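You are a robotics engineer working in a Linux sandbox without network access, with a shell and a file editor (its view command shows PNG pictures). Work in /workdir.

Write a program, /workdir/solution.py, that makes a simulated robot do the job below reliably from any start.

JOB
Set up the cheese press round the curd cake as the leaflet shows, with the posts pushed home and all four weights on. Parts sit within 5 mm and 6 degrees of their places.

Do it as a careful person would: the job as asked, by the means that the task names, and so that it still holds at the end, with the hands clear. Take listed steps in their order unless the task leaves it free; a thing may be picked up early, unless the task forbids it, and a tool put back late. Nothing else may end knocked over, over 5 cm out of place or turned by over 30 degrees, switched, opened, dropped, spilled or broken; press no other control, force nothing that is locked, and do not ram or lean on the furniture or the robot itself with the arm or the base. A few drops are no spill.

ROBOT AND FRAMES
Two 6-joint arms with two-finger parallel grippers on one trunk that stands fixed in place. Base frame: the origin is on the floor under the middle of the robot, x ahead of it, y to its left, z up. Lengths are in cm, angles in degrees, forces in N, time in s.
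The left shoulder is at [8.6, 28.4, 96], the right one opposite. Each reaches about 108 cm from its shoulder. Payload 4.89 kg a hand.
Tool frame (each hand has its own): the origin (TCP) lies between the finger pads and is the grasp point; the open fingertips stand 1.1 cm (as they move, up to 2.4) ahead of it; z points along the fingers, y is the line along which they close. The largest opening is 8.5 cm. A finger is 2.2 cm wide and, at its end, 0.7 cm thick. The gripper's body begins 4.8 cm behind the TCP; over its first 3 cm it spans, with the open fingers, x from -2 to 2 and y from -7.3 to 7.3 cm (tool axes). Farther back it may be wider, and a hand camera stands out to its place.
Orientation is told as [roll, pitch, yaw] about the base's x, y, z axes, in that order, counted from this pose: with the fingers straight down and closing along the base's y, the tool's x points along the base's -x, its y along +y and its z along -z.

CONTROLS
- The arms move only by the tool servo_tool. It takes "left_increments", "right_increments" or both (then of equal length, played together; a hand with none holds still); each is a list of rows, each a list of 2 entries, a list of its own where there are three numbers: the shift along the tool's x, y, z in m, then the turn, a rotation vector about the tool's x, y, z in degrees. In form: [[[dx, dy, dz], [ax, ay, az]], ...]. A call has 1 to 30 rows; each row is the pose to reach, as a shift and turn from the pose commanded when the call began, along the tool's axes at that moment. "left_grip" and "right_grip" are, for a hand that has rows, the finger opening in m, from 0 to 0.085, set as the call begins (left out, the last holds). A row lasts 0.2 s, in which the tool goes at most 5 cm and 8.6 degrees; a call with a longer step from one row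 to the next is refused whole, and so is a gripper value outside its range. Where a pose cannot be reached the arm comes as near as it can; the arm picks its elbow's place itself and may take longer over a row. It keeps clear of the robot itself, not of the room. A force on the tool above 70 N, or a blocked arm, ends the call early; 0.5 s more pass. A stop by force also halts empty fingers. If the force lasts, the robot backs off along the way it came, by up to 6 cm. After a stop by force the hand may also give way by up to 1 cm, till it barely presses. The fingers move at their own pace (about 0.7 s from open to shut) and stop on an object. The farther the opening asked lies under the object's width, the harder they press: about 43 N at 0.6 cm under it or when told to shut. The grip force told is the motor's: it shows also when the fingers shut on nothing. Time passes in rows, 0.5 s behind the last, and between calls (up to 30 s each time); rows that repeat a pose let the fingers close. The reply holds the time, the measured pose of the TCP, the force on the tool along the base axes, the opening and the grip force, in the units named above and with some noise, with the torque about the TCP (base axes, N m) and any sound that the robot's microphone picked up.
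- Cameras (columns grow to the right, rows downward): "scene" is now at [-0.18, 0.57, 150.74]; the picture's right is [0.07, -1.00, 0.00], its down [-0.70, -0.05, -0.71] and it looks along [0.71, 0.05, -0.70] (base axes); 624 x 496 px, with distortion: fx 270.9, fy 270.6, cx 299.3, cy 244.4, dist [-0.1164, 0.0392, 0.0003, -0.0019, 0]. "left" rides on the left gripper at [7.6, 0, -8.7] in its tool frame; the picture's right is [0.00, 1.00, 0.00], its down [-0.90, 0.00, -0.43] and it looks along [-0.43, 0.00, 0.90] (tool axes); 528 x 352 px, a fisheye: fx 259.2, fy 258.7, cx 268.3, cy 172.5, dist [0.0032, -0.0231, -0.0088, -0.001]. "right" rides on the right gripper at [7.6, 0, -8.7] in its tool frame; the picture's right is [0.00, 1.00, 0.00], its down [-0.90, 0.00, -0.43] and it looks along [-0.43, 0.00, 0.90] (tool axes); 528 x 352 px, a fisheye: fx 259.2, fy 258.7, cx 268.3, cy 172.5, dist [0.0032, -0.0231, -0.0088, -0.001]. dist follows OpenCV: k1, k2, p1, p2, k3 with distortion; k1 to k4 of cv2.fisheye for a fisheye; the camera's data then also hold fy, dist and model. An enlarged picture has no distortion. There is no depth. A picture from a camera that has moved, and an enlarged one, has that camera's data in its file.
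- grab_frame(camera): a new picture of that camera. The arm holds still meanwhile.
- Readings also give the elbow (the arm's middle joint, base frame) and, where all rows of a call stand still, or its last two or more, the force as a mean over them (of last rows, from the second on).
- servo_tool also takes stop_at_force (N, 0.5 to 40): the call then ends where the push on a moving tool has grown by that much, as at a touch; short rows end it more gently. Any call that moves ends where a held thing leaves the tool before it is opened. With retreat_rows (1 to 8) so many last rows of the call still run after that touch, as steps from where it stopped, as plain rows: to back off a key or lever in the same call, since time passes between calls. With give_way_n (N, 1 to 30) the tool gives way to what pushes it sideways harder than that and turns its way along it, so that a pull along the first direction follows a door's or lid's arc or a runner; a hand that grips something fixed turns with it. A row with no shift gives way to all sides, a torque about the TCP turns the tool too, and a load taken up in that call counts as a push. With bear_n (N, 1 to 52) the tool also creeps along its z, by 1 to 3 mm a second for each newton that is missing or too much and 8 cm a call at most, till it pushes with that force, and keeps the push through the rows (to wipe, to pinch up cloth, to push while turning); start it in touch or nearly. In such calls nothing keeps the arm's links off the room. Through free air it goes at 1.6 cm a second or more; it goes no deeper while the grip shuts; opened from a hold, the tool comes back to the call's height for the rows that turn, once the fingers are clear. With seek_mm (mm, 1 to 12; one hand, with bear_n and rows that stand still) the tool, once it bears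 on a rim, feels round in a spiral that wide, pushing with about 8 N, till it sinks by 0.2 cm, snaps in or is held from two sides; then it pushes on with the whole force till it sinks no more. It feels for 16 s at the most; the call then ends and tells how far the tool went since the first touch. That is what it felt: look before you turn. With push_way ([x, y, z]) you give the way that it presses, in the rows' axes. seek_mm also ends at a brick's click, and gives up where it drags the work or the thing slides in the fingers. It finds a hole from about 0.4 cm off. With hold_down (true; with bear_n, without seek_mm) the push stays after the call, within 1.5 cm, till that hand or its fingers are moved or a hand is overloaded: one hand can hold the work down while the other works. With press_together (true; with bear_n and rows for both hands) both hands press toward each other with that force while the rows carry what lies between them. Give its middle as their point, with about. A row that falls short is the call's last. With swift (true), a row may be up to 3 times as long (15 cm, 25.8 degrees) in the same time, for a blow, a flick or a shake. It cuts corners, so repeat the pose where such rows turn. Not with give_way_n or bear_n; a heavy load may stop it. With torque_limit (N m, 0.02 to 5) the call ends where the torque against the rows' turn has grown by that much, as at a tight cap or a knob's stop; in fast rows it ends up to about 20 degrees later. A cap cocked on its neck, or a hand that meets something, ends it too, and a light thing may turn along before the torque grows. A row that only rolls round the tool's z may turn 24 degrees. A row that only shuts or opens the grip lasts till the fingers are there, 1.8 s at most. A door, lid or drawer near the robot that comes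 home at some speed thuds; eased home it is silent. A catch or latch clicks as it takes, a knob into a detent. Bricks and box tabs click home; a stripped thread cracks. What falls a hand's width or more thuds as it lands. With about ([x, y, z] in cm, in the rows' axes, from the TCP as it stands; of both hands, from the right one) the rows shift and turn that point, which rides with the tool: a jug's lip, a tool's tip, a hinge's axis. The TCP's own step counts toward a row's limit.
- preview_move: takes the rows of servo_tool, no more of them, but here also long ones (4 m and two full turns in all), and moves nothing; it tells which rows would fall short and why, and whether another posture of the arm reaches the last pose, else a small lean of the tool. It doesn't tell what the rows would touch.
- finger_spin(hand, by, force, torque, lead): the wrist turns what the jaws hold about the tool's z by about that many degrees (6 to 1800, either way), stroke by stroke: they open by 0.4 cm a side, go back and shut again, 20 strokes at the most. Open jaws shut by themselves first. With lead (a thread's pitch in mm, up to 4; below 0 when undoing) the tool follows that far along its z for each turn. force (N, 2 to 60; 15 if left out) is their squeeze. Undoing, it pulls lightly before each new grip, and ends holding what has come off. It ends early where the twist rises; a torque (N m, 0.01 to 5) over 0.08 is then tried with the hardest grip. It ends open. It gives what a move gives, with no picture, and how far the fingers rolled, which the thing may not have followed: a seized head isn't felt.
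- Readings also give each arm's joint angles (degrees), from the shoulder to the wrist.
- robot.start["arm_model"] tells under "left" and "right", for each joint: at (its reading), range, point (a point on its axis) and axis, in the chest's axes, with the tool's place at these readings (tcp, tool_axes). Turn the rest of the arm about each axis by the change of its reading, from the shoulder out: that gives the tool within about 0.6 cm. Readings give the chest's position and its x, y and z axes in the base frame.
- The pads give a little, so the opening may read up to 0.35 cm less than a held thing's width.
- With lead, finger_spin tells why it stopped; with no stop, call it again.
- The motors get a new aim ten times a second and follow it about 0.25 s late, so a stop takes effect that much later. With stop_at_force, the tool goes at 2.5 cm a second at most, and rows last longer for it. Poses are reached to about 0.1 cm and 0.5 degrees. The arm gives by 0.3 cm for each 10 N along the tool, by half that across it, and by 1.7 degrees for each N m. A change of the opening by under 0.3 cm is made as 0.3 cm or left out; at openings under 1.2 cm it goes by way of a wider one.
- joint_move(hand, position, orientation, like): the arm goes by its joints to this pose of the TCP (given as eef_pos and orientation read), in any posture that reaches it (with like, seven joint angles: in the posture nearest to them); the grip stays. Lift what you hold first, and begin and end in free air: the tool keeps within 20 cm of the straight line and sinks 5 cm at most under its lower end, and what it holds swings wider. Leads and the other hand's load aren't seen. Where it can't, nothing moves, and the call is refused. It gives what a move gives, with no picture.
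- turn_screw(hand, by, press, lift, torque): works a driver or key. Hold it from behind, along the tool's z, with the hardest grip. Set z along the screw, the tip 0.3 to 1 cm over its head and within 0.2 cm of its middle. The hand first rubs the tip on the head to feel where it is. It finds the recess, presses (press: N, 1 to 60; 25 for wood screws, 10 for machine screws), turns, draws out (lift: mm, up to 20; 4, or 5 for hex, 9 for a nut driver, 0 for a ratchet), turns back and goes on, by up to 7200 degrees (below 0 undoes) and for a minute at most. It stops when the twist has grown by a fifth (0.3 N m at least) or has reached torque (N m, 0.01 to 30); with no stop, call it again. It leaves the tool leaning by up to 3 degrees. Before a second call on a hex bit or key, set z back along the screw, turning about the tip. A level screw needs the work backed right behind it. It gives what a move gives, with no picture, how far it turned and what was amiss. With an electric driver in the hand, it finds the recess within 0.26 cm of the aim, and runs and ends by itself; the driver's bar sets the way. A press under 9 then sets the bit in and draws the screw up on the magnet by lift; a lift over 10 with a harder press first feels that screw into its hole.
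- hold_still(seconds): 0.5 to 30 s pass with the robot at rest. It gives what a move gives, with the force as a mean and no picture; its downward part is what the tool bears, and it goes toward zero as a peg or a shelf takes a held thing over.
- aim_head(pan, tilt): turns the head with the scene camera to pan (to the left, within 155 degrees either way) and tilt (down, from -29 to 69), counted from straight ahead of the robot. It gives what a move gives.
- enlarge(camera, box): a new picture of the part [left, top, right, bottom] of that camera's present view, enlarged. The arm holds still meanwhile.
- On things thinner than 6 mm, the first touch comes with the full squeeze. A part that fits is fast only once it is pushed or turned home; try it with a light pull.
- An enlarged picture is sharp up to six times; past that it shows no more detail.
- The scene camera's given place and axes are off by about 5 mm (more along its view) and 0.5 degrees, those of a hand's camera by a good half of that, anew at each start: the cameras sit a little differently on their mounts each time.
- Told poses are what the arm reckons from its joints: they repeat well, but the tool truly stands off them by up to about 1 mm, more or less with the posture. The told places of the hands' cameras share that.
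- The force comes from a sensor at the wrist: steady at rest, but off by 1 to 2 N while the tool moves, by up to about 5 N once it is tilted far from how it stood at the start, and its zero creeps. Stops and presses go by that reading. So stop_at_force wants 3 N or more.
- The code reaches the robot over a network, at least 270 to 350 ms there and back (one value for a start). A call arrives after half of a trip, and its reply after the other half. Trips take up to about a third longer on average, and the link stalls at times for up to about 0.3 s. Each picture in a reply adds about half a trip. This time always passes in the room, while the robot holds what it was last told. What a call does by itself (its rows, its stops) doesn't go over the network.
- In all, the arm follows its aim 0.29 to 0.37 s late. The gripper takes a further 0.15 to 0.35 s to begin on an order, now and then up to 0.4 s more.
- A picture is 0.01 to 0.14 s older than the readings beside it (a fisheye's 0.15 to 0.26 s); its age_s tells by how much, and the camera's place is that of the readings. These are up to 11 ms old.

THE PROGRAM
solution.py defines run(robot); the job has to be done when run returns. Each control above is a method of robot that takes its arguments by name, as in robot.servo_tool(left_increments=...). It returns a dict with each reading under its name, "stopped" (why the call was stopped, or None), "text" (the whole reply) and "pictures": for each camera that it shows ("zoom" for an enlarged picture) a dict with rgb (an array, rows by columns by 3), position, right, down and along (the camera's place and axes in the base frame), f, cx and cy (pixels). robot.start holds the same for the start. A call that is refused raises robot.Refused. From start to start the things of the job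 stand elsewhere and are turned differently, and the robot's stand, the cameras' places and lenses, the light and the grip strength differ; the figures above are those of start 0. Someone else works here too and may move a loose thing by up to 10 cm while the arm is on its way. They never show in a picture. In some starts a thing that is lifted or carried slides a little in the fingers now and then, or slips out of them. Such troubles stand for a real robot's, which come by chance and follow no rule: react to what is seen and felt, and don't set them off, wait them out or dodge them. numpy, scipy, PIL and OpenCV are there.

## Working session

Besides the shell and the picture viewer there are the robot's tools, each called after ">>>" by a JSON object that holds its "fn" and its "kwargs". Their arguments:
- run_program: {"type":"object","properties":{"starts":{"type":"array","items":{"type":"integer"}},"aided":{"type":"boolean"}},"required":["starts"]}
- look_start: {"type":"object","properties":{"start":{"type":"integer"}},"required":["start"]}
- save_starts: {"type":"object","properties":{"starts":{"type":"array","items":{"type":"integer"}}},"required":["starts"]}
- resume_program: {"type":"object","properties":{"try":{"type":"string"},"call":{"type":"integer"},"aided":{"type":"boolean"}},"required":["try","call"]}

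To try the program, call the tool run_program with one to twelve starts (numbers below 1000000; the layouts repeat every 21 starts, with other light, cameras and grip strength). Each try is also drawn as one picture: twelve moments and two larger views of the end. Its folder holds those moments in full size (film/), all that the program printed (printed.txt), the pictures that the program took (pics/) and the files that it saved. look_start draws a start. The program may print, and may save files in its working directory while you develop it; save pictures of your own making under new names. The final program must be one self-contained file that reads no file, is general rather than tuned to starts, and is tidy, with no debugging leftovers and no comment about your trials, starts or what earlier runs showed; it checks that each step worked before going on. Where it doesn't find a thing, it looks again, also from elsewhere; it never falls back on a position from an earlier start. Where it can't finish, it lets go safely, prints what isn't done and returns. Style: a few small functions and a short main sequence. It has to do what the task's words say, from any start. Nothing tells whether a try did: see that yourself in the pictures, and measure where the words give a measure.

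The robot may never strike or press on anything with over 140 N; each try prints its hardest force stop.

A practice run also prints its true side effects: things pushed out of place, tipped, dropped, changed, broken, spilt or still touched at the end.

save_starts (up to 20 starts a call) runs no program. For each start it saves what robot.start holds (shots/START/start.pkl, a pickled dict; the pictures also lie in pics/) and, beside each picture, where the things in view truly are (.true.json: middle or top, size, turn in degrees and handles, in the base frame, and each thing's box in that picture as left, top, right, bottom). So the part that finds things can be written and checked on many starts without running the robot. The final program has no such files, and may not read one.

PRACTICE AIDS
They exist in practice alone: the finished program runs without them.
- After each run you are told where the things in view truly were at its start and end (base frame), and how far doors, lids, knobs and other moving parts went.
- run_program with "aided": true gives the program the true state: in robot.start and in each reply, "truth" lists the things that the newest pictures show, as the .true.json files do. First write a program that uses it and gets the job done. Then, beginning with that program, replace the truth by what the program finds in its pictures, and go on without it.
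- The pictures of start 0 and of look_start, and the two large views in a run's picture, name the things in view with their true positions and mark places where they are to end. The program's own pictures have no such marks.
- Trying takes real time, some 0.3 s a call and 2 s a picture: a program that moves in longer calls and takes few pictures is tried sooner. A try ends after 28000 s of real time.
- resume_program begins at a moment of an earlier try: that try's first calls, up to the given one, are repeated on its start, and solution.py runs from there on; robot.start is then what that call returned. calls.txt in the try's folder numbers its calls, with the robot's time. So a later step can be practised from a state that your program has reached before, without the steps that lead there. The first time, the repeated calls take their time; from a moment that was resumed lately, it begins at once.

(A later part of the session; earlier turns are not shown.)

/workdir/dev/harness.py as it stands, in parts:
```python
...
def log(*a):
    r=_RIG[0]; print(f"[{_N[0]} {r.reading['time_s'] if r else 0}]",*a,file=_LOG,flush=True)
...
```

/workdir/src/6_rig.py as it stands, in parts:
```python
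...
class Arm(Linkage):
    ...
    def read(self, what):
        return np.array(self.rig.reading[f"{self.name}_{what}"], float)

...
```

```bash
cd /workdir; python3 - <<'E'
import re,glob,numpy as np
rows=[]
for d in sorted(glob.glob('runs/0[3-5]*')):
    try: L=open(d+'/log.txt').read()
    except: continue
    m=re.findall(r'squeeze ([\d.]+) ([\d.]+)\n[^\n]*\n[^\n]*PUT',L); p=re.findall(r'press curd \[([^\]]*)\]',L)
    if m and len(p)>=2: rows.append((float(m[-1][0]),float(m[-1][1]),float(p[0].split()[2]),float(p[1].split()[2]),d[5:]))
print(' | '.join(f"{g} {f:.1f} {a:.2f} {b:.2f}" for g,f,a,b,d in sorted(rows,reverse=True)))
E
```

```text
5.04 2.2 -0.04 -0.07 | 5.04 2.2 -0.15 -0.12 | 5.04 2.1 -0.14 -0.17 | 5.04 2.0 -0.54 0.12 | 5.04 1.9 0.02 -0.00 | 5.02 2.1 -0.19 -0.15 | 5.02 2.1 -0.06 -0.11 | 5.01 2.4 -0.05 -0.06 | 5.0 2.4 -1.39 -0.59 | 5.0 2.3 -0.10 -0.12 | 5.0 2.2 -0.13 -0.08 | 4.99 3.0 -0.11 -0.09 | 4.99 2.2 -0.04 -0.10 | 4.99 2.1 -0.04 -0.07 | 4.97 2.6 -0.72 -0.69 | 4.97 2.6 -0.14 -0.16 | 4.97 2.6 -0.16 -0.15 | 4.97 2.6 -0.13 -0.12 | 4.97 2.5 -0.19 -0.12 | 4.97 2.4 -0.11 -0.16 | 4.97 2.0 0.00 -0.00 | 4.96 2.7 -0.13 -0.10 | 4.96 2.5 -0.06 -0.10 | 4.96 2.5 -0.07 -0.08 | 4.96 2.5 0.16 0.10 | 4.96 2.2 -0.09 -0.10 | 4.96 2.2 -0.08 -0.07 | 4.96 2.1 -0.22 -0.13 | 4.96 2.1 -0.09 -0.12 | 4.95 2.8 -0.05 -0.05 | 4.95 2.5 -1.13 -1.14 | 4.95 2.5 -0.11 -0.01 | 4.95 2.2 -0.01 -0.03 | 4.95 2.1 -0.08 -0.10 | 4.95 2.1 0.01 -0.02 | 4.95 2.0 -0.13 -0.12 | 4.95 1.9 -0.03 -0.04 | 4.93 2.9 -0.11 -0.13 | 4.93 2.7 -0.20 -0.23 | 4.93 2.6 -0.04 -0.05 | 4.92 2.6 -0.17 -0.12 | 4.91 2.2 -0.08 -0.08 | 4.9 2.5 -0.09 -0.07 | 4.88 2.2 -0.11 -0.02 | 4.85 2.5 -0.13 -0.11 | 4.84 3.8 -0.12 -0.19 | 4.84 2.9 -0.07 -0.09 | 4.81 3.8 -0.17 -0.15 | 4.79 4.0 -0.07 -0.09 | 4.76 3.2 -0.06 -0.09 | 4.75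 2.5 -0.02 -0.04 | 4.75 1.7 -0.19 -0.32 | 4.72 3.8 -0.16 -0.11 | 4.72 3.6 -0.23 -0.17 | 4.59 2.2 -0.02 0.01
```

```bash
cd /workdir && ls && cat src/6_rig.py
```

```text
__pycache__
bak
dev
pics
runs
shots
solution.py
src
start0
truth.py


# ---------------------------------------------------------------- driving the robot

CAMERA_PLACE = np.array([7.6, 0.0, -8.65])
CAMERA_AXES = np.array([[0, -0.903, -0.43], [1, 0, 0], [0, -0.43, 0.903]])


def eased(distance, angle, stride):
    """Shares of a straight move, one to a row, that start and end slowly."""
    for count in itertools.count(1):
        speeds = np.minimum(np.minimum(np.arange(1, count + 1), np.arange(count, 0, -1)), 3)
        if max(distance / stride, angle / 7.5) * speeds.max() <= speeds.sum():
            return np.cumsum(speeds) / speeds.sum()


class Arm(Linkage):
    def __init__(self, rig, name):
        super().__init__(rig.reading["arm_model"][name], np.array(rig.reading["chest position"]))
        self.rig, self.name = rig, name
        self.home = np.array([44.0, np.sign(self.origin[1]) * 48, 112.0])

    def read(self, what):
        return np.array(self.rig.reading[f"{self.name}_{what}"], float)

    @property
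    def T(self):
        return pose(self.read("eef_pos"), turn("xyz", self.read("orientation")) @ FINGERS_DOWN)

    @property
    def gap(self):
        return float(self.read("finger_gap"))

    @property
    def holds(self):
        return self.gap > 0.15 and self.read("gripper_force") > 0.8

    def roll(self, T=None):
        """The last joint's angle at a tool pose, or now."""
        return self.solve((self.T if T is None else T)[None])[1][0]

    def servo(self, poses, gap=None, **options):
        """One call through these poses. Returns why it stopped early, or None."""
        steps = np.linalg.inv(self.T) @ np.array(poses)
        turns = Rotation.from_matrix(steps[:, :3, :3]).as_rotvec(degrees=True)
        options[f"{self.name}_increments"] = np.stack([steps[:, :3, 3] / 100, turns], 1).tolist()
        if gap is not None:
            options[f"{self.name}_grip"] = gap / 100
        return self.rig.call("servo_tool", **options)["stopped"]

    def move(self, goal, stride=4.0):
        """A straight move, `stride` to a row at most."""
        for _ in range(12):
            poses = between(self.T, goal, [*eased(*separation(self.T, goal), stride), 1])
            stopped = self.servo(poses[:30])
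            if not stopped and len(poses) <= 30:
                return
            if stopped and not ("left the tool" in stopped and self.holds):
                break
        raise Trouble(f"the {self.name} arm did not get to its goal: {stopped}")

    def travel(self, way, stride=4.0):
        for goal in way:
            self.move(goal, stride)

    def rise(self, height):
        self.move(shifted(self.T, height * UP), 1.2)

    def settle(self, goal, point=(0, 0, 0)):
        """Corrects what a move left over, so that above all this point of the tool's frame comes out right."""
        if separation(self.T, goal)[1] > 0.8:
            self.move(goal, 2.0)
        for _ in range(3):
            error = apply(goal, point) - apply(self.T, point)
            if np.linalg.norm(error) > 0.07:
                self.move(shifted(self.T, error), 2.0)

    def lower(self, depth, force, stride):
        """Goes straight down, `stride` to a row, but no farther than till the push has grown by force."""
        top = self.T
        poses = [shifted(top, -d * UP) for d in np.linspace(0, depth, int(abs(depth) / stride) + 2)[1:]]
        for k in range(0, len(poses), 30):
            if self.servo(poses[k:k + 30], stop_at_force=force):
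                break

    def grip(self, gap):
        self.servo([self.T] * 3, gap)

    def squeeze(self):
        """The grip force, as the mean of several readings."""
        return np.mean([self.rig.call("hold_still", seconds=0.5)[f"{self.name}_gripper_force"] for _ in range(4)])

    def grip_softly(self, width):
        """Closes on something soft till it is just held.

        Jaws that stall short of the opening asked squeeze hard. So each step asks for a little less than their
        least change of 0.3, which takes them just past that opening.
        """
        self.grip(width + 0.15)
        for _ in range(10):
            self.grip(self.gap - 0.27)
            if self.squeeze() > 1.9 and self.gap < width - 0.5 or self.gap < width - 0.8:
                return

    def parked(self, roll):
        """The home pose, fingers down, with the last joint at this angle."""
        T = pose(self.home, FINGERS_DOWN)
        return T @ pose([0, 0, 0], turn("z", roll - self.roll(T)))

    def roll_to(self, roll):
        stages = np.linspace(self.roll(), roll, int(abs(roll - self.roll()) / 150) + 2)[1:]
        self.travel([self.parked(stage) for stage in stages])

    def watch(self, point):
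        """From home, turns the camera on the point, so that it sees it from the side."""
        way = point - self.home
        T = pose(self.home, turn("ZY", [np.degrees(np.arctan2(way[1], way[0])), -45]) @ FINGERS_DOWN)
        if separation(self.T, T)[1] > 5:
            self.roll_to(self.roll(T))
            self.move(T)


class Rig:
    """The robot: its arms, its cameras and its newest readings."""

    def __init__(self, robot):
        self.robot, self.reading = robot, dict(robot.start)
        self.arms = [Arm(self, "left"), Arm(self, "right")]
        self.mounts = {name: np.zeros(6) for name in ("left", "right", "scene")}
        self.lenses, self.snaps = dict(robot.start["pictures"]), 0

    def call(self, control, **arguments):
        try:
            reply = getattr(self.robot, control)(**arguments)
        except self.robot.Refused as refusal:
            raise Trouble(f"{control} was refused: {refusal}") from refusal
        self.reading.update(reply)
        self.snaps += "snap" in str(reply.get("heard"))
        return reply

    def view(self, camera, picture):
        balls = []
        for arm in self.arms:
            centres, radii = arm.balls(arm.T[None], hand_balls(arm.gap), padded=False)
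            balls.append(np.c_[centres[0], radii + 0.15])
            if arm.name == camera:
                picture = {**picture, "position": apply(arm.T, CAMERA_PLACE)}
        return View(picture, self.mounts[camera], np.vstack(balls))

    def sight(self, camera):
        """What the camera takes in as it stands now, without a new picture."""
        picture = self.lenses[camera]
        for arm in self.arms:
            if arm.name == camera:
                picture = {**picture, **dict(zip(("right", "down", "along"), (arm.T[:3, :3] @ CAMERA_AXES).T))}
        return self.view(camera, picture)

    def aim_head(self, pan, tilt):
        self.call("aim_head", pan=pan, tilt=tilt)
        self.lenses["scene"] = self.call("grab_frame", camera="scene")["pictures"]["scene"]

    def look(self, camera, points):
        """An enlarged picture that holds these points as far as the camera takes them in."""
        sight = self.sight(camera)
        size = np.array(sight.rgb.shape[1::-1])
        uv = sight.project(np.asarray(points))
        half = np.clip(np.ptp(uv, axis=0) / 2 + 5, size / 11, size * [0.38, 0.5])
        middle = np.clip((uv.min(0) + uv.max(0)) / 2, half + size * [0.06, 0], size * [0.94, 1] - half)
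        box = [int(v) for v in (*(middle - half), *(middle + half))]
        return self.view(camera, self.call("enlarge", camera=camera, box=box)["pictures"]["zoom"])
```

```bash
cd /workdir && cat dev/e8.py dev/resume.py dev/build.sh dev/sum.sh dev/grips.py
```

```text
def run(robot):
    rig=resumed(robot); arm=min(rig.arms,key=lambda a:a.T[2,3]); h=arm.name; T0=arm.T
    def curd(): return np.array([t['centre'] for t in rig.call('grab_frame',camera=h)['truth'] if t['name']=='curd cake'][0])
    def ask(g,n=3):
        r=rig.call('servo_tool',**{h+'_increments':[[[0,0,0],[0,0,0]]]*n,h+'_grip':g/100})
        return f"{r[h+'_finger_gap']}{'!' if r['stopped'] else ''}"
    c0=curd(); out=[]
    for g in np.arange(6.4,6.62,.015):
        ask(7.3); out.append(f"{g:.3f}>{ask(g)}")
    print(*out)
    res={}
    for k in range(10):
        for name,seq in (('A5.1',[5.7,5.145]),('A5.0',[5.7,5.045]),('A4.9',[5.7,4.945]),('B',[5.7,5.345,None])):
            ask(6.6); arm.settle(shifted(T0,(curd()-c0)*[1,1,0]))
            o=[ask(g or arm.gap-.23) for g in seq]
            res.setdefault(name,[]).append('>'.join(o[1:])+f':{arm.squeeze():.1f}')
    for d,v in res.items(): print(d,*v)
    ask(7)
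_ST={'arm_model': {'left': {'at': [-9.26, 5.56, 0.0, 104.37, 109.84, 90.08, -9.23], 'range': [[-170.0, 170.0], [-95.0, 112.0], [0.0, 0.0], [2.0, 164.0], [-66.0, 273.0], [-170.0, 170.0], [-175.0, 175.0]], 'point': [[6.0, 42.0, 0.0], [8.22, 28.38, 0.0], [8.22, 28.38, 0.0], [10.18, 41.97, 42.3], [46.55, 47.9, 28.94], [48.6, 35.36, 28.94], [58.45, 36.98, 18.92]], 'axis': [[0.0, 0.0, -1.0], [-0.1608, 0.987, 0.0], [0.0, 0.0, 0.0], [-0.1608, 0.987, 0.0], [0.1608, -0.987, 0.0], [0.987, 0.1608, -0.0017], [0.0019, -0.0011, 1.0]], 'slides': [False, False, False, False, False, False, False], 'tcp': [58.42, 37.0, 4.72], 'tool_axes': [[-1.0, -0.0004, 0.0019], [-0.0004, 1.0, 0.0011], [-0.0019, 0.0011, -1.0]]}, 'right': {'at': [8.21, 20.56, 0.0, 83.74, 104.27, 89.97, 8.3], 'range': [[-170.0, 170.0], [-95.0, 112.0], [0.0, 0.0], [2.0, 164.0], [-66.0, 273.0], [-170.0, 170.0], [-175.0, 175.0]], 'point': [[6.0, -42.0, 0.0], [4.03, -28.34, 0.0], [4.03, -28.34, 0.0], [20.68, -39.17, 39.79], [58.27, -33.75, 30.11], [56.46, -21.18, 30.11], [66.35, -19.75, 20.1]], 'axis': [[0.0, 0.0, 1.0], [-0.1428, 0.9897, 0.0], [0.0, 0.0, 0.0], [-0.1428, 0.9897, 0.0], [0.1428, -0.9897, 0.0], [-0.9897, -0.1428, 0.0005], [-0.0006, 0.0004, -1.0]], 'slides': [False, False, False, False, False, False, False], 'tcp': [66.34, -19.74, 5.9], 'tool_axes': [[-1.0, 0.0015, 0.0006], [0.0015, 1.0, 0.0004], [-0.0006, 0.0004, -1.0]]}}, 'pictures': {'scene': {'position': [0.62, -0.23, 152.58], 'right': [-0.0252, -0.9997, 0.0], 'down': [-0.5375, 0.0136, -0.8431], 'along': [0.8429, -0.0213, -0.5377], 'f': 305.8, 'cx': 299.3, 'cy': 244.4, 'fy': 305.5, 'dist': [-0.1164, 0.0392, 0.0003, -0.0019, 0.0], 'model': 'radial', 'age_s': 0.025}, 'right': {'position': [58.8, -19.65, 110.53], 'right': [0.001, 1.0, -0.0003], 'down': [0.9027, -0.0009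, 0.4303], 'along': [0.4303, -0.0008, -0.9027], 'f': 259.2, 'cx': 268.3, 'cy': 172.5, 'fy': 258.7, 'dist': [0.0032, -0.0231, -0.0088, -0.001], 'model': 'fisheye', 'age_s': 0.18}, 'left': {'position': [50.73, 37.09, 109.43], 'right': [-0.0009, 1.0, 0.0004], 'down': [0.9033, 0.0006, 0.4289], 'along': [0.4289, 0.0007, -0.9033], 'f': 259.2, 'cx': 268.3, 'cy': 172.5, 'fy': 258.7, 'dist': [0.0032, -0.0231, -0.0088, -0.001], 'model': 'fisheye', 'age_s': 0.222}}}
def resumed(robot):
    for c,p in _ST['pictures'].items(): p['rgb']=np.zeros((496,624,3) if c=='scene' else (352,528,3),np.uint8)
    class R:
        start={**_ST,**{k:v for k,v in robot.start.items() if k!='pictures'}}
        def __getattr__(self,n): return getattr(robot,n)
    return Rig(R())
#!/bin/bash
# build.sh [extra files]: sources + extras + harness -> solution.py
cd /workdir; cat src/*.py "$@" dev/harness.py > solution.py; python3 -m py_compile solution.py
#!/bin/bash
# sum.sh RUN : troubles and curd squeezes of each start
for d in /workdir/runs/$(printf %03d $1)_start*; do echo "== $(basename $d) $(grep squeeze $d/log.txt | tail -1 | cut -d']' -f2) $(grep END $d/log.txt | cut -c1-30) puts $(grep -c PUT $d/log.txt) press $(grep -c '] press' $d/log.txt)"; grep -E "TROUBLE|least|heights|Error|LYING" $d/log.txt | sed -E 's/np.float64//g; s/did not get to its goal: stopped in row//; s/; the comm.*//' | cut -c1-${2:-150}; done
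import re,sys,glob
for d in sys.argv[1:]:
    L=open(d+'/log.txt').read().split('\n'); on=False; out=[]; t0=0
    for l in L:
        m=re.match(r'\[\d+ ([\d.]+)\]',l)
        if not m: continue
        t=float(m[1])
        if 'STEP curd' in l: on=True
        if 'PUT' in l: on=False
        g=re.search(r"gap ([\d.]+) ([\d.-]+) \{'\w+_grip': (?:np.float64\()?([\d.]+)",l)
        if on and g and float(g[3])<0.06: out.append(f"{float(g[3])*100:.2f}>{g[1]}({g[2]}){'!' if 'left the' in l else ''}{t-t0:.1f}s")
        if on and 'squeeze' in l: out.append('SQ'+l.split()[-1])
        if on and 'TROUBLE' in l: out.append('TROUBLE')
        t0=t
    print(d.split('/')[-1],' '.join(out))
```

```bash
cd /workdir && cat src/7_*.py src/8_*.py
```

```text
# ---------------------------------------------------------------- keeping track of the table

THINGS = ["leaflet", "base", "rack", *["post"] * 4, "board", "pan", "block", "small weight", "small weight",
          "mould", "large weight", "large weight", "follower", "curd", "saucer"]
REACHES = (2.0, 1.5, 1.0, 0.6, 0.4, 0.3, 0.2, 0.15, 0.12)
FIXED = (0, 0, 0, 0)


def surroundings(parts, margin):
    """The corners of a box round these parts."""
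    points = np.vstack([part.skin() for part in parts])
    return list(itertools.product(*zip(points.min(0) - margin, points.max(0) + margin)))


class Bench:
    """What is where: the `loose` things, of which one may be `held`, and the parts `seated` on the base."""

    def __init__(self, rig):
        self.rig, self.table, self.loose, self.seated = rig, 74.0, [], []
        self.held, self.count, self.back = None, 0, WORK_AREA[:, 0].mean()

    @property
    def parts(self):
        return self.loose + self.seated

    def all(self, kind):
        return [part for part in self.parts if part.kind == kind]

    def one(self, kind):
        if not self.all(kind):
            raise Trouble(f"the {kind} was not found")
        return self.all(kind)[0]

    @property
    def middle(self):
        return self.one("base").at if self.all("base") else np.array([*WORK_AREA.mean(0), self.table])

    @property
    def room(self):
        """The table counts as free a little beyond the farthest part that has been seen on it."""
        ends = [part.middle[0] + part.shape.extent for part in self.parts if part.kind != "leaflet"]
        self.back = max(ends + [self.back])
        return Room(self.table, self.back + 3.5, self.parts)

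    def missing(self):
        return [kind for k, kind in enumerate(THINGS) if len(self.all(kind)) < THINGS[:k + 1].count(kind)]

    def free_spots(self, part):
        """Poses on the table, between the other things, that have room for the part; the nearest first."""
        others = [other for other in self.parts if other is not part]
        points = np.vstack([other.skin()[:, :2] for other in self.parts if other.kind != "leaflet"])
        hull, spots = cv2.convexHull(points.astype(np.float32)), grid(WORK_AREA, 4, self.table)
        yaws = heading(part.T) + np.array([45, -45, 90, 0] if part.shape.plate else [0])
        rests = lying("post", (110, -110)) if part.kind == "post" else pose([0, 0, 0], turn("z", yaws[:, None]))
        for spot, rest in itertools.product(spots[np.argsort(np.linalg.norm(spots - part.middle, axis=1))], rests):
            skin = apply(rest, part.shape.skin()) + spot
            if (cv2.pointPolygonTest(hull, spot[:2], True) > 0.7 * max(part.shape.extent, 4)
                    and all(other.distance(skin).min() > 2 for other in others)):
                yield shifted(rest, spot)

    def overview(self):
        """The table in three enlarged pictures of the head's camera."""
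        boxes = (itertools.product([60, 112], [y - 24, y + 24], [self.table, self.table + 10]) for y in (45, 0, -45))
        return [self.rig.look("scene", list(box)) for box in boxes]

    def side_views(self):
        """The table as the hands see it from where they are."""
        return [self.rig.look(arm.name, grid(WORK_AREA + [0, 6], 12, self.table)) for arm in self.rig.arms]

    def tour(self, arm):
        """Pictures of the arm's half of the table, from high above."""
        side, views = np.sign(arm.home[1]), []
        for x, y, R in ((70, 14, FINGERS_DOWN), (84, 40, attitude(-25 * side, 28)), (84, 8, attitude(-45 * side, 28))):
            T = pose([x, y * side, self.table + 34 + 8 * bool(self.seated)], R)
            if abs(arm.roll(T) - arm.roll()) > 90:
                arm.move(arm.parked(arm.roll()))
                arm.roll_to(arm.roll(T))
            arm.move(T)
            box = itertools.product([62, 108], T[1, 3] + [-25, 25], [self.table])
            views.append(self.rig.look(arm.name, list(box)))
        arm.move(arm.parked(arm.roll()))
        arm.watch(self.middle)
        return views

    def racked_post(self, views):
        """A further post that the views show in the rack, or None."""
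        posts = [Part("post", rack.T @ pose([*hole, 0.8])) for rack in self.all("rack") for hole in rack.shape.holes]
        posts = [post for post in posts if not overlaps(post, self.all("post"))]
        post = max(posts, key=lambda post: evidence(post, views, self.parts + posts), default=None)
        return post if post and evidence(post, views, self.parts + posts) > 0.6 else None

    def find_standing(self, views, least=0.0):
        """Adds the missing things that stand upright and for which the views give at least this much evidence."""
        for kind in self.missing():
            part = self.racked_post(views) if kind == "post" else find(kind, views, self.table, self.parts, [standing])
            if part and (kind in ("leaflet", "post") or evidence(part, views, self.parts) > least):
                self.loose.append(part)

    def find_strays(self, views, expected):
        """Adds the missing things however they rest; one may have fallen into an expected pose."""
        for kind in self.missing():
            parts = [part for part in expected if part.kind == kind and evidence(part, views, self.parts) > 0.7
                     and colour_share(part, views, self.table, self.loose) > 0.3]
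            racked = kind == "post" and self.racked_post(views)
            parts += filter(None, [racked or find(kind, views, self.table, self.parts, [standing, lying]),
                                   not racked and kind in GRIPS and find_fallen(kind, views, self.table, self.parts)])
            part = max(parts, key=lambda part: evidence(part, views, self.parts), default=None)
            if part and evidence(part, views, self.parts) > 0.66:
                self.loose.append(part)
                correct_ends(part, views, self.parts)

    def align(self, parts, views):
        """Roughly turns the head's camera on its mount, so that these parts, as it saw them, suit the hands' views."""
        head, hands = views[0], [view for view in views if view.mount is not views[0].mount]
        shifts = [snap(view, part.kind, [part.T], parts, 5)[1][:3, 3] - part.at
                  for view, part in itertools.product(hands, parts) if len(view.outline(part, parts)[0]) > 50]
        middle, shift = np.mean([part.at for part in parts], axis=0), np.median(shifts or [0 * UP], axis=0)
        head.mount[:3] += np.cross(*unit(apply(np.linalg.inv(head.T), [middle, middle + shift])))
        for part in self.loose:
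            part.T = shifted(part.T, shift)

    def calibrate(self, views):
        """Finds the table's height and how the cameras sit on their mounts. Returns whether all views agree."""
        firm = [part for part in self.loose if part.kind not in ("leaflet", "post", "curd", "saucer")]
        if len(firm) < 3:
            return False
        self.align(firm, views)
        mounts = list(self.rig.mounts.values())
        fit({part: (0, 2, 2, 0.3) for part in firm}, views, self.parts, REACHES, mounts)
        self.table = np.median([part.at[2] for part in firm])
        for part in firm:
            part.T[2, 3] = self.table
        fit({part: (0, 1, 0.3, 0) for part in firm}, views, self.parts, REACHES[-2:], mounts)
        self.loose = [part for part in firm if evidence(part, views, self.parts) > 0.82]
        return len(self.loose) > len(firm) / 2

    def survey(self):
        """Looks at the table with all cameras and finds the things on it."""
        for arm in self.rig.arms:
            arm.travel([pose([*arm.T[:2, 3], arm.home[2]], FINGERS_DOWN), pose(arm.home, FINGERS_DOWN)])
            arm.grip(8.5)
        for pan, tilt in ((0, 42), (2, 39), (-2, 45)):
            self.rig.aim_head(pan, tilt)
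            views = self.overview()
            self.find_standing(views)
            views += [view for arm in self.rig.arms for view in self.tour(arm)] + self.side_views()
            if len(self.loose) < 6:
                self.find_standing(views)
            if self.calibrate(views):
                self.find_standing(views, least=0.7)
                self.count = len(self.parts)
                return
        raise Trouble("the cameras do not agree on where the parts are")

    def take_stock(self, wanted=(), expected=()):
        """Finds anew whatever is no longer where it was.

        Where something is gone, or a wanted kind is lacking, empty hands look at the table from above as well.
        """
        views, bases = self.overview() + self.side_views(), self.all("base")
        self.loose = [part for part in self.loose
                      if part.kind == "leaflet" or part is self.held or not refuted(part, views, self.parts)]
        lacking = set(wanted) - {part.kind for part in self.loose}
        if (lacking or len(self.parts) < self.count) and not self.held:
            self.find_strays(views + [view for arm in self.rig.arms for view in self.tour(arm)], expected)
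            self.count = len(self.parts)
        else:
            self.find_standing(views, least=0.8)
            self.count = max(self.count, len(self.parts))
        for old, new in zip(bases, self.all("base")):
            if abs(wrap(heading(new.T) - heading(old.T))) > 90:
                new.T = new.T @ pose([0, 0, 0], turn("z", 180))
            for part in self.seated:
                part.T = new.T @ np.linalg.inv(old.T) @ part.T

    def close_look(self, arm, part):
        """Refines where a loose part stands, with the arm's camera."""
        view = self.rig.look(arm.name, surroundings([part], 3))
        slant = 3 if part.kind == "curd" or abs(wrap(lean(part.T), 90)) > 2 else 0.5 * (part.kind == "post")
        fit({part: (slant, 2, 0.5, 0.03)}, [view], self.parts)
        if refuted(part, [view], self.parts):
            self.loose.remove(part)
            raise Trouble(f"the {part.kind} is not where it was seen")
        if correct_ends(part, [view], self.parts, 0.06):
            raise Trouble(f"the {part.kind} lies the other way round")

    def measure(self, part, guides, pivot):
        """Measures a part and its guides against the base with all three cameras. Returns the evidence.

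        A lean shows badly, so a new one, about the y of the pivot pose, is taken only if nothing else fits.
        """
        base, start = self.one("base"), part.T
        views = [self.rig.look(camera, surroundings([part, base, *guides], 1)) for camera in self.rig.mounts]
        for view in views:
            view.mount = view.mount.copy()
        freedoms = {part: (3 if part.kind == "pan" else 0.5, 3, 0.5, 0.5),
                    **{guide: (0.3, 0.3, 0.1, 0.1) for guide in guides}, base: FIXED}
        fit(freedoms, views, self.parts, REACHES[3:], [view.mount for view in views], play=0.18)
        if refuted(base, views, self.parts):
            raise Trouble("the base is not where it was seen")
        share, best = evidence(part, views, self.parts, 0.1), part.T
        for pitch in (0, 5, -5, 10, -10, 16, -16) if share < 0.78 else ():
            part.T = pivot @ pose([0, 0, 0], turn("y", pitch)) @ np.linalg.inv(pivot) @ start
            fit({part: (6, 6, 0.7, 0.7)}, views, self.parts, REACHES[1:])
            if evidence(part, views, self.parts, 0.1) > share + 0.08:
                share, best = evidence(part, views, self.parts, 0.1), part.T
        part.T = best
        return share


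# ---------------------------------------------------------------- the job

# The leaflet's order: the part, the part that bears it and how far above that one's foot it sits, the part
# that guides it, and how far above its seat it first meets the press.
STEPS = [("pan", "base", 3.2, "base", 0.9), ("curd", "pan", 0.7, "pan", 1.3), ("mould", "pan", 0.35, "pan", 5.4),
         ("follower", "curd", 5.0, "mould", 2.2), ("block", "follower", 1.2, "follower", 2.4),
         *[("post", "base", 1.1, "base", 2.1)] * 4, ("board", "block", 5.0, "post", 5.3),
         ("large weight", "board", 1.6, "board", 10.6), ("large weight", "board", 4.33, "board", 7.9),
         ("small weight", "board", 7.06, "board", 5.2), ("small weight", "board", 9.15, "board", 3.1)]
RACK = ("post", "rack", 0.8, "rack", 3.7)
LIFT, HIGH = 7.0, 32.0
TRIES = 6


class Seat:
    """The place of one step's part, by the newest measurements of the press."""

    def __init__(self, bench, kind, bearer, height, guide, depth):
        self.bench, self.kind, self.height, self.depth = bench, kind, height, depth
        self.bearer, self.guide, self.rise = bearer, guide, max(depth + 2, LIFT)

    @property
    def guides(self):
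        return [part for part in self.bench.all(self.guide) if part.kind != "post" or part in self.bench.seated]

    @property
    def T(self):
        bearer = self.bench.one(self.bearer)
        middle = np.mean([part.point(z=part.shape.height) for part in self.guides], axis=0)
        if self.kind == "post":
            posts = [post for post in self.bench.all("post") if post in self.bench.seated or self.bearer == "rack"]
            holes = [bearer.point(*hole) for hole in bearer.shape.holes]
            middle = max(holes, key=lambda hole: hole[0] - 100 * any(np.linalg.norm(hole - p.at) < 2 for p in posts))
        return pose([*middle[:2], bearer.at[2] + self.height], self.bench.one("base").T[:3, :3])

    def holds(self, part):
        return np.linalg.norm((part.at - self.T[:3, 3]) * [1, 1, 0.8]) < 0.4 and lean(part.T) < 5


class Spot:
    """A place on the table where a part may wait."""

    def __init__(self, T):
        self.T, self.guides, self.depth, self.rise = T, [], 1.5, LIFT


class Job:
    def __init__(self, robot):
        self.rig = Rig(robot)
        self.bench = Bench(self.rig)
        self.grasp = None

    def go(self, arm, goal):
        """Takes an empty hand round the things to the goal; high above them the straight way will do."""
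        way = self.bench.room.route(arm, arm.T, goal, hand_balls(arm.gap))
        if not way and min(arm.T[2, 3], goal[2, 3]) < self.bench.table + HIGH:
            raise Trouble(f"the {arm.name} arm finds no free way")
        arm.travel(way or [goal])

    def choose(self, seat):
        """The part, arm, grasp and place of the next move: to the seat, else to a place from where that works."""
        bench, arms = self.bench, self.rig.arms
        parts = [part for part in bench.loose if part.kind == seat.kind]
        parts.sort(key=lambda part: (np.linalg.norm(part.at - seat.T[:3, 3]) > 3, part.stands, part.at[0]))
        if not parts:
            raise Trouble(f"the {seat.kind} was not found")
        for relay, part in itertools.product((False, True), parts):
            for place in self.waiting_places(part) if relay else [seat]:
                waiting = Part(part.kind, place.T)
                for _ in part.ends_either_way():
                    plan = plan_taking(bench.room, arms, part, place.T, seat.rise)
                    if plan and (not relay or plan_taking(bench.room.without(part), arms, waiting, seat.T, seat.rise)):
                        return part, *plan, place
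        raise Trouble(f"no way was found to bring the {seat.kind}")

    def waiting_places(self, part):
        """Where the part may be put down for a while."""
        if part.kind == "post" and self.bench.all("rack"):
            yield Seat(self.bench, *RACK)
        yield from map(Spot, itertools.islice(self.bench.free_spots(part), 40))

    def approach(self, arm, part, grasp, rise):
        """Brings the open hand over the part, for this grasp (the tool's pose in the part's frame)."""
        arm.roll_to(arm.roll(part.T @ grasp))
        arm.grip(opening(part.kind))
        self.go(arm, shifted(part.T @ grasp, rise * UP))
        self.bench.close_look(arm, part)
        arm.settle(shifted(part.T @ grasp, rise * UP))

    def take(self, arm, part, grasp, rise):
        """From above the part, picks it up."""
        arm.lower(rise, 6, 0.4)
        if separation(arm.T, part.T @ grasp)[0] > 0.5:
            raise Trouble(f"the hand met something on its way down to the {part.kind}")
        self.bench.close_look(arm, part)
        arm.settle(part.T @ grasp)
        self.bench.held, self.grasp, width = part, np.linalg.inv(part.T) @ arm.T, GRIPS[part.kind][0]
        if part.kind == "curd":
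            arm.grip_softly(width)
            part.squash = pose([0, 0, 0], np.eye(3) - (1 - arm.gap / width) * np.outer(grasp[:3, 1], grasp[:3, 1]))
        else:
            arm.grip(max(width - 0.7, 0))
        if not arm.holds or not -0.3 - width / 6 < arm.gap - width < 0.4:
            arm.grip(opening(part.kind))
            raise Trouble(f"the fingers did not close on the {part.kind}")
        arm.rise(rise)

    def carried(self, arm):
        """The held part, where it is if it still sits in the hand as it was taken."""
        part = self.bench.held
        if not arm.holds:
            raise Trouble(f"the {part.kind} has left the hand")
        part.T = arm.T @ np.linalg.inv(self.grasp)
        return part

    def line_up(self, arm, place, offset):
        """Measures how the part sits in the hand and brings it just over its place. Returns that grasp."""
        part = self.carried(arm)
        if self.bench.measure(part, place.guides, arm.T) < 0.6:
            raise Trouble(f"the {part.kind} is not seen in the hand")
        grasp = np.linalg.inv(part.T) @ arm.T
        arm.settle(shifted(place.T @ offset, (place.depth + 0.8) * UP) @ grasp, np.linalg.inv(grasp)[:3, 3])
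        return grasp

    def put(self, arm, place):
        """Sets the held part down in its place and lets go. Where it is stopped short, it tries a little aside."""
        part = self.carried(arm)
        plan = plan_setting(self.bench.room, arm, part, self.grasp, place.T, place.rise)
        if not plan:
            raise Trouble(f"the {part.kind} cannot be set down as it is held")
        spin, way = plan
        arm.travel(way, 3.0)
        self.line_up(arm, place, spin)
        for aside in [np.zeros(3), *circle(0.25, 0, 6)[[0, 3, 1, 4, 2, 5]]]:
            grasp, top = self.line_up(arm, place, shifted(spin, aside)), arm.T[2, 3]
            arm.lower(place.depth + 0.95, 4, 0.15)
            part.T = arm.T @ np.linalg.inv(grasp)
            if part.at[2] - place.T[2, 3] < min(place.depth / 2, 1.0):
                break
            arm.rise(top - arm.T[2, 3])
        else:
            raise Trouble(f"the {part.kind} does not go down into its place")
        arm.grip(opening(part.kind, 1.0))
        part.T[2, 3], part.squash, self.bench.held = place.T[2, 3], np.eye(4), None
        arm.rise(place.rise)

    def push_home(self, arm, post):
        """Presses on the post's top with the shut fingertips till it snaps in."""
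        snaps, R = self.rig.snaps, arm.T[:3, :3]
        tip = [-1.1, 0, fingertip(0) - 0.4 * (abs(R[2, 2]) < 0.35)]
        arm.grip(0)
        for force in (24, 36):
            arm.settle(pose(post.point(z=post.shape.height + 0.6) - R @ tip, R))
            arm.lower(0.6 + force / 13, force, 0.12)
            arm.rise(4)
            if self.rig.snaps > snaps:
                return
        raise Trouble("the post did not snap home")

    def move_part(self, seat):
        """One move of a part toward the seat. Returns whether the step is done."""
        part, arm, grasp, place = self.choose(seat)
        self.approach(arm, part, grasp, seat.rise)
        if not seat.holds(part):
            self.take(arm, part, grasp, seat.rise)
            self.put(arm, place)
            if place is not seat:
                return False
        if self.bench.measure(part, seat.guides, shifted(arm.T, -seat.rise * UP)) < 0.6 or not seat.holds(part):
            raise Trouble(f"the {part.kind} does not sit in its place")
        if part.kind == "post":
            self.push_home(arm, part)
        self.bench.loose.remove(part)
        self.bench.seated.append(part)
        return True

    def set_aside(self, arm):
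        """Puts the held part down where there is room."""
        part = self.carried(arm)
        self.bench.take_stock()
        for place in self.waiting_places(part):
            if plan_setting(self.bench.room, arm, part, self.grasp, place.T, place.rise):
                return self.put(arm, place)
        raise Trouble(f"no place was found for the {part.kind}")

    def clear_hands(self):
        """Empties the hands and takes them home, where their cameras watch the press."""
        for arm in self.rig.arms:
            if self.bench.held and arm.holds:
                self.set_aside(arm)
            if np.linalg.norm(arm.T[:3, 3] - arm.home) > 1:
                self.go(arm, arm.parked(arm.roll()))
            arm.grip(8.5)
            arm.watch(self.bench.middle)

    def back_off(self):
        """Raises a hand that is among the things, and forgets where a part was that it has lost."""
        for arm in self.rig.arms:
            if arm.T[2, 3] < self.bench.table + HIGH:
                arm.lower(-LIFT, 15, 0.5)
        if self.bench.held and not any(arm.holds for arm in self.rig.arms):
            self.bench.loose.remove(self.bench.held)
            self.bench.held = None

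    def do(self, seat):
        """Does one step. Each try begins with empty hands and a fresh look at the table."""
        for _ in range(TRIES):
            try:
                self.clear_hands()
                expected = [Part(seat.kind, seat.T)] if self.bench.all("base") else []
                self.bench.take_stock(["base", seat.kind], expected)
                if self.move_part(seat):
                    return
            except Trouble as trouble:
                print(f"Trouble with the {seat.kind}: {trouble}.")
                self.back_off()
        raise Trouble(f"the {seat.kind} could not be put in its place")

    def let_go(self):
        """Frees the hands; a part that finds no place is lowered till it rests."""
        try:
            self.clear_hands()
        except Trouble:
            for arm in self.rig.arms:
                if self.bench.held and arm.holds:
                    arm.lower(self.carried(arm).skin()[:, 2].min() - self.bench.table, 4, 0.3)
                    arm.grip(opening(self.bench.held.kind))
                    arm.lower(-2 * LIFT, 15, 0.5)
            self.clear_hands()

    def undone(self):
        """The parts that were not put on, and those that no longer show in their places."""
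        bench = self.bench
        views = bench.overview() + bench.side_views()
        showing = [part for part in bench.seated if part.kind not in ("curd", "follower")]
        return ([part.kind for part in showing if refuted(part, views, bench.parts)]
                + [step[0] for step in STEPS[len(bench.seated):]])


def run(robot):
    job = Job(robot)
    try:
        try:
            job.bench.survey()
            for step in STEPS:
                job.do(Seat(job.bench, *step))
        finally:
            job.let_go()
    except Trouble as trouble:
        print(f"Stopped: {trouble}.")
    undone = job.undone()
    print(f"Not done: {', '.join(undone)}." if undone else "The cheese press is set up.")
```

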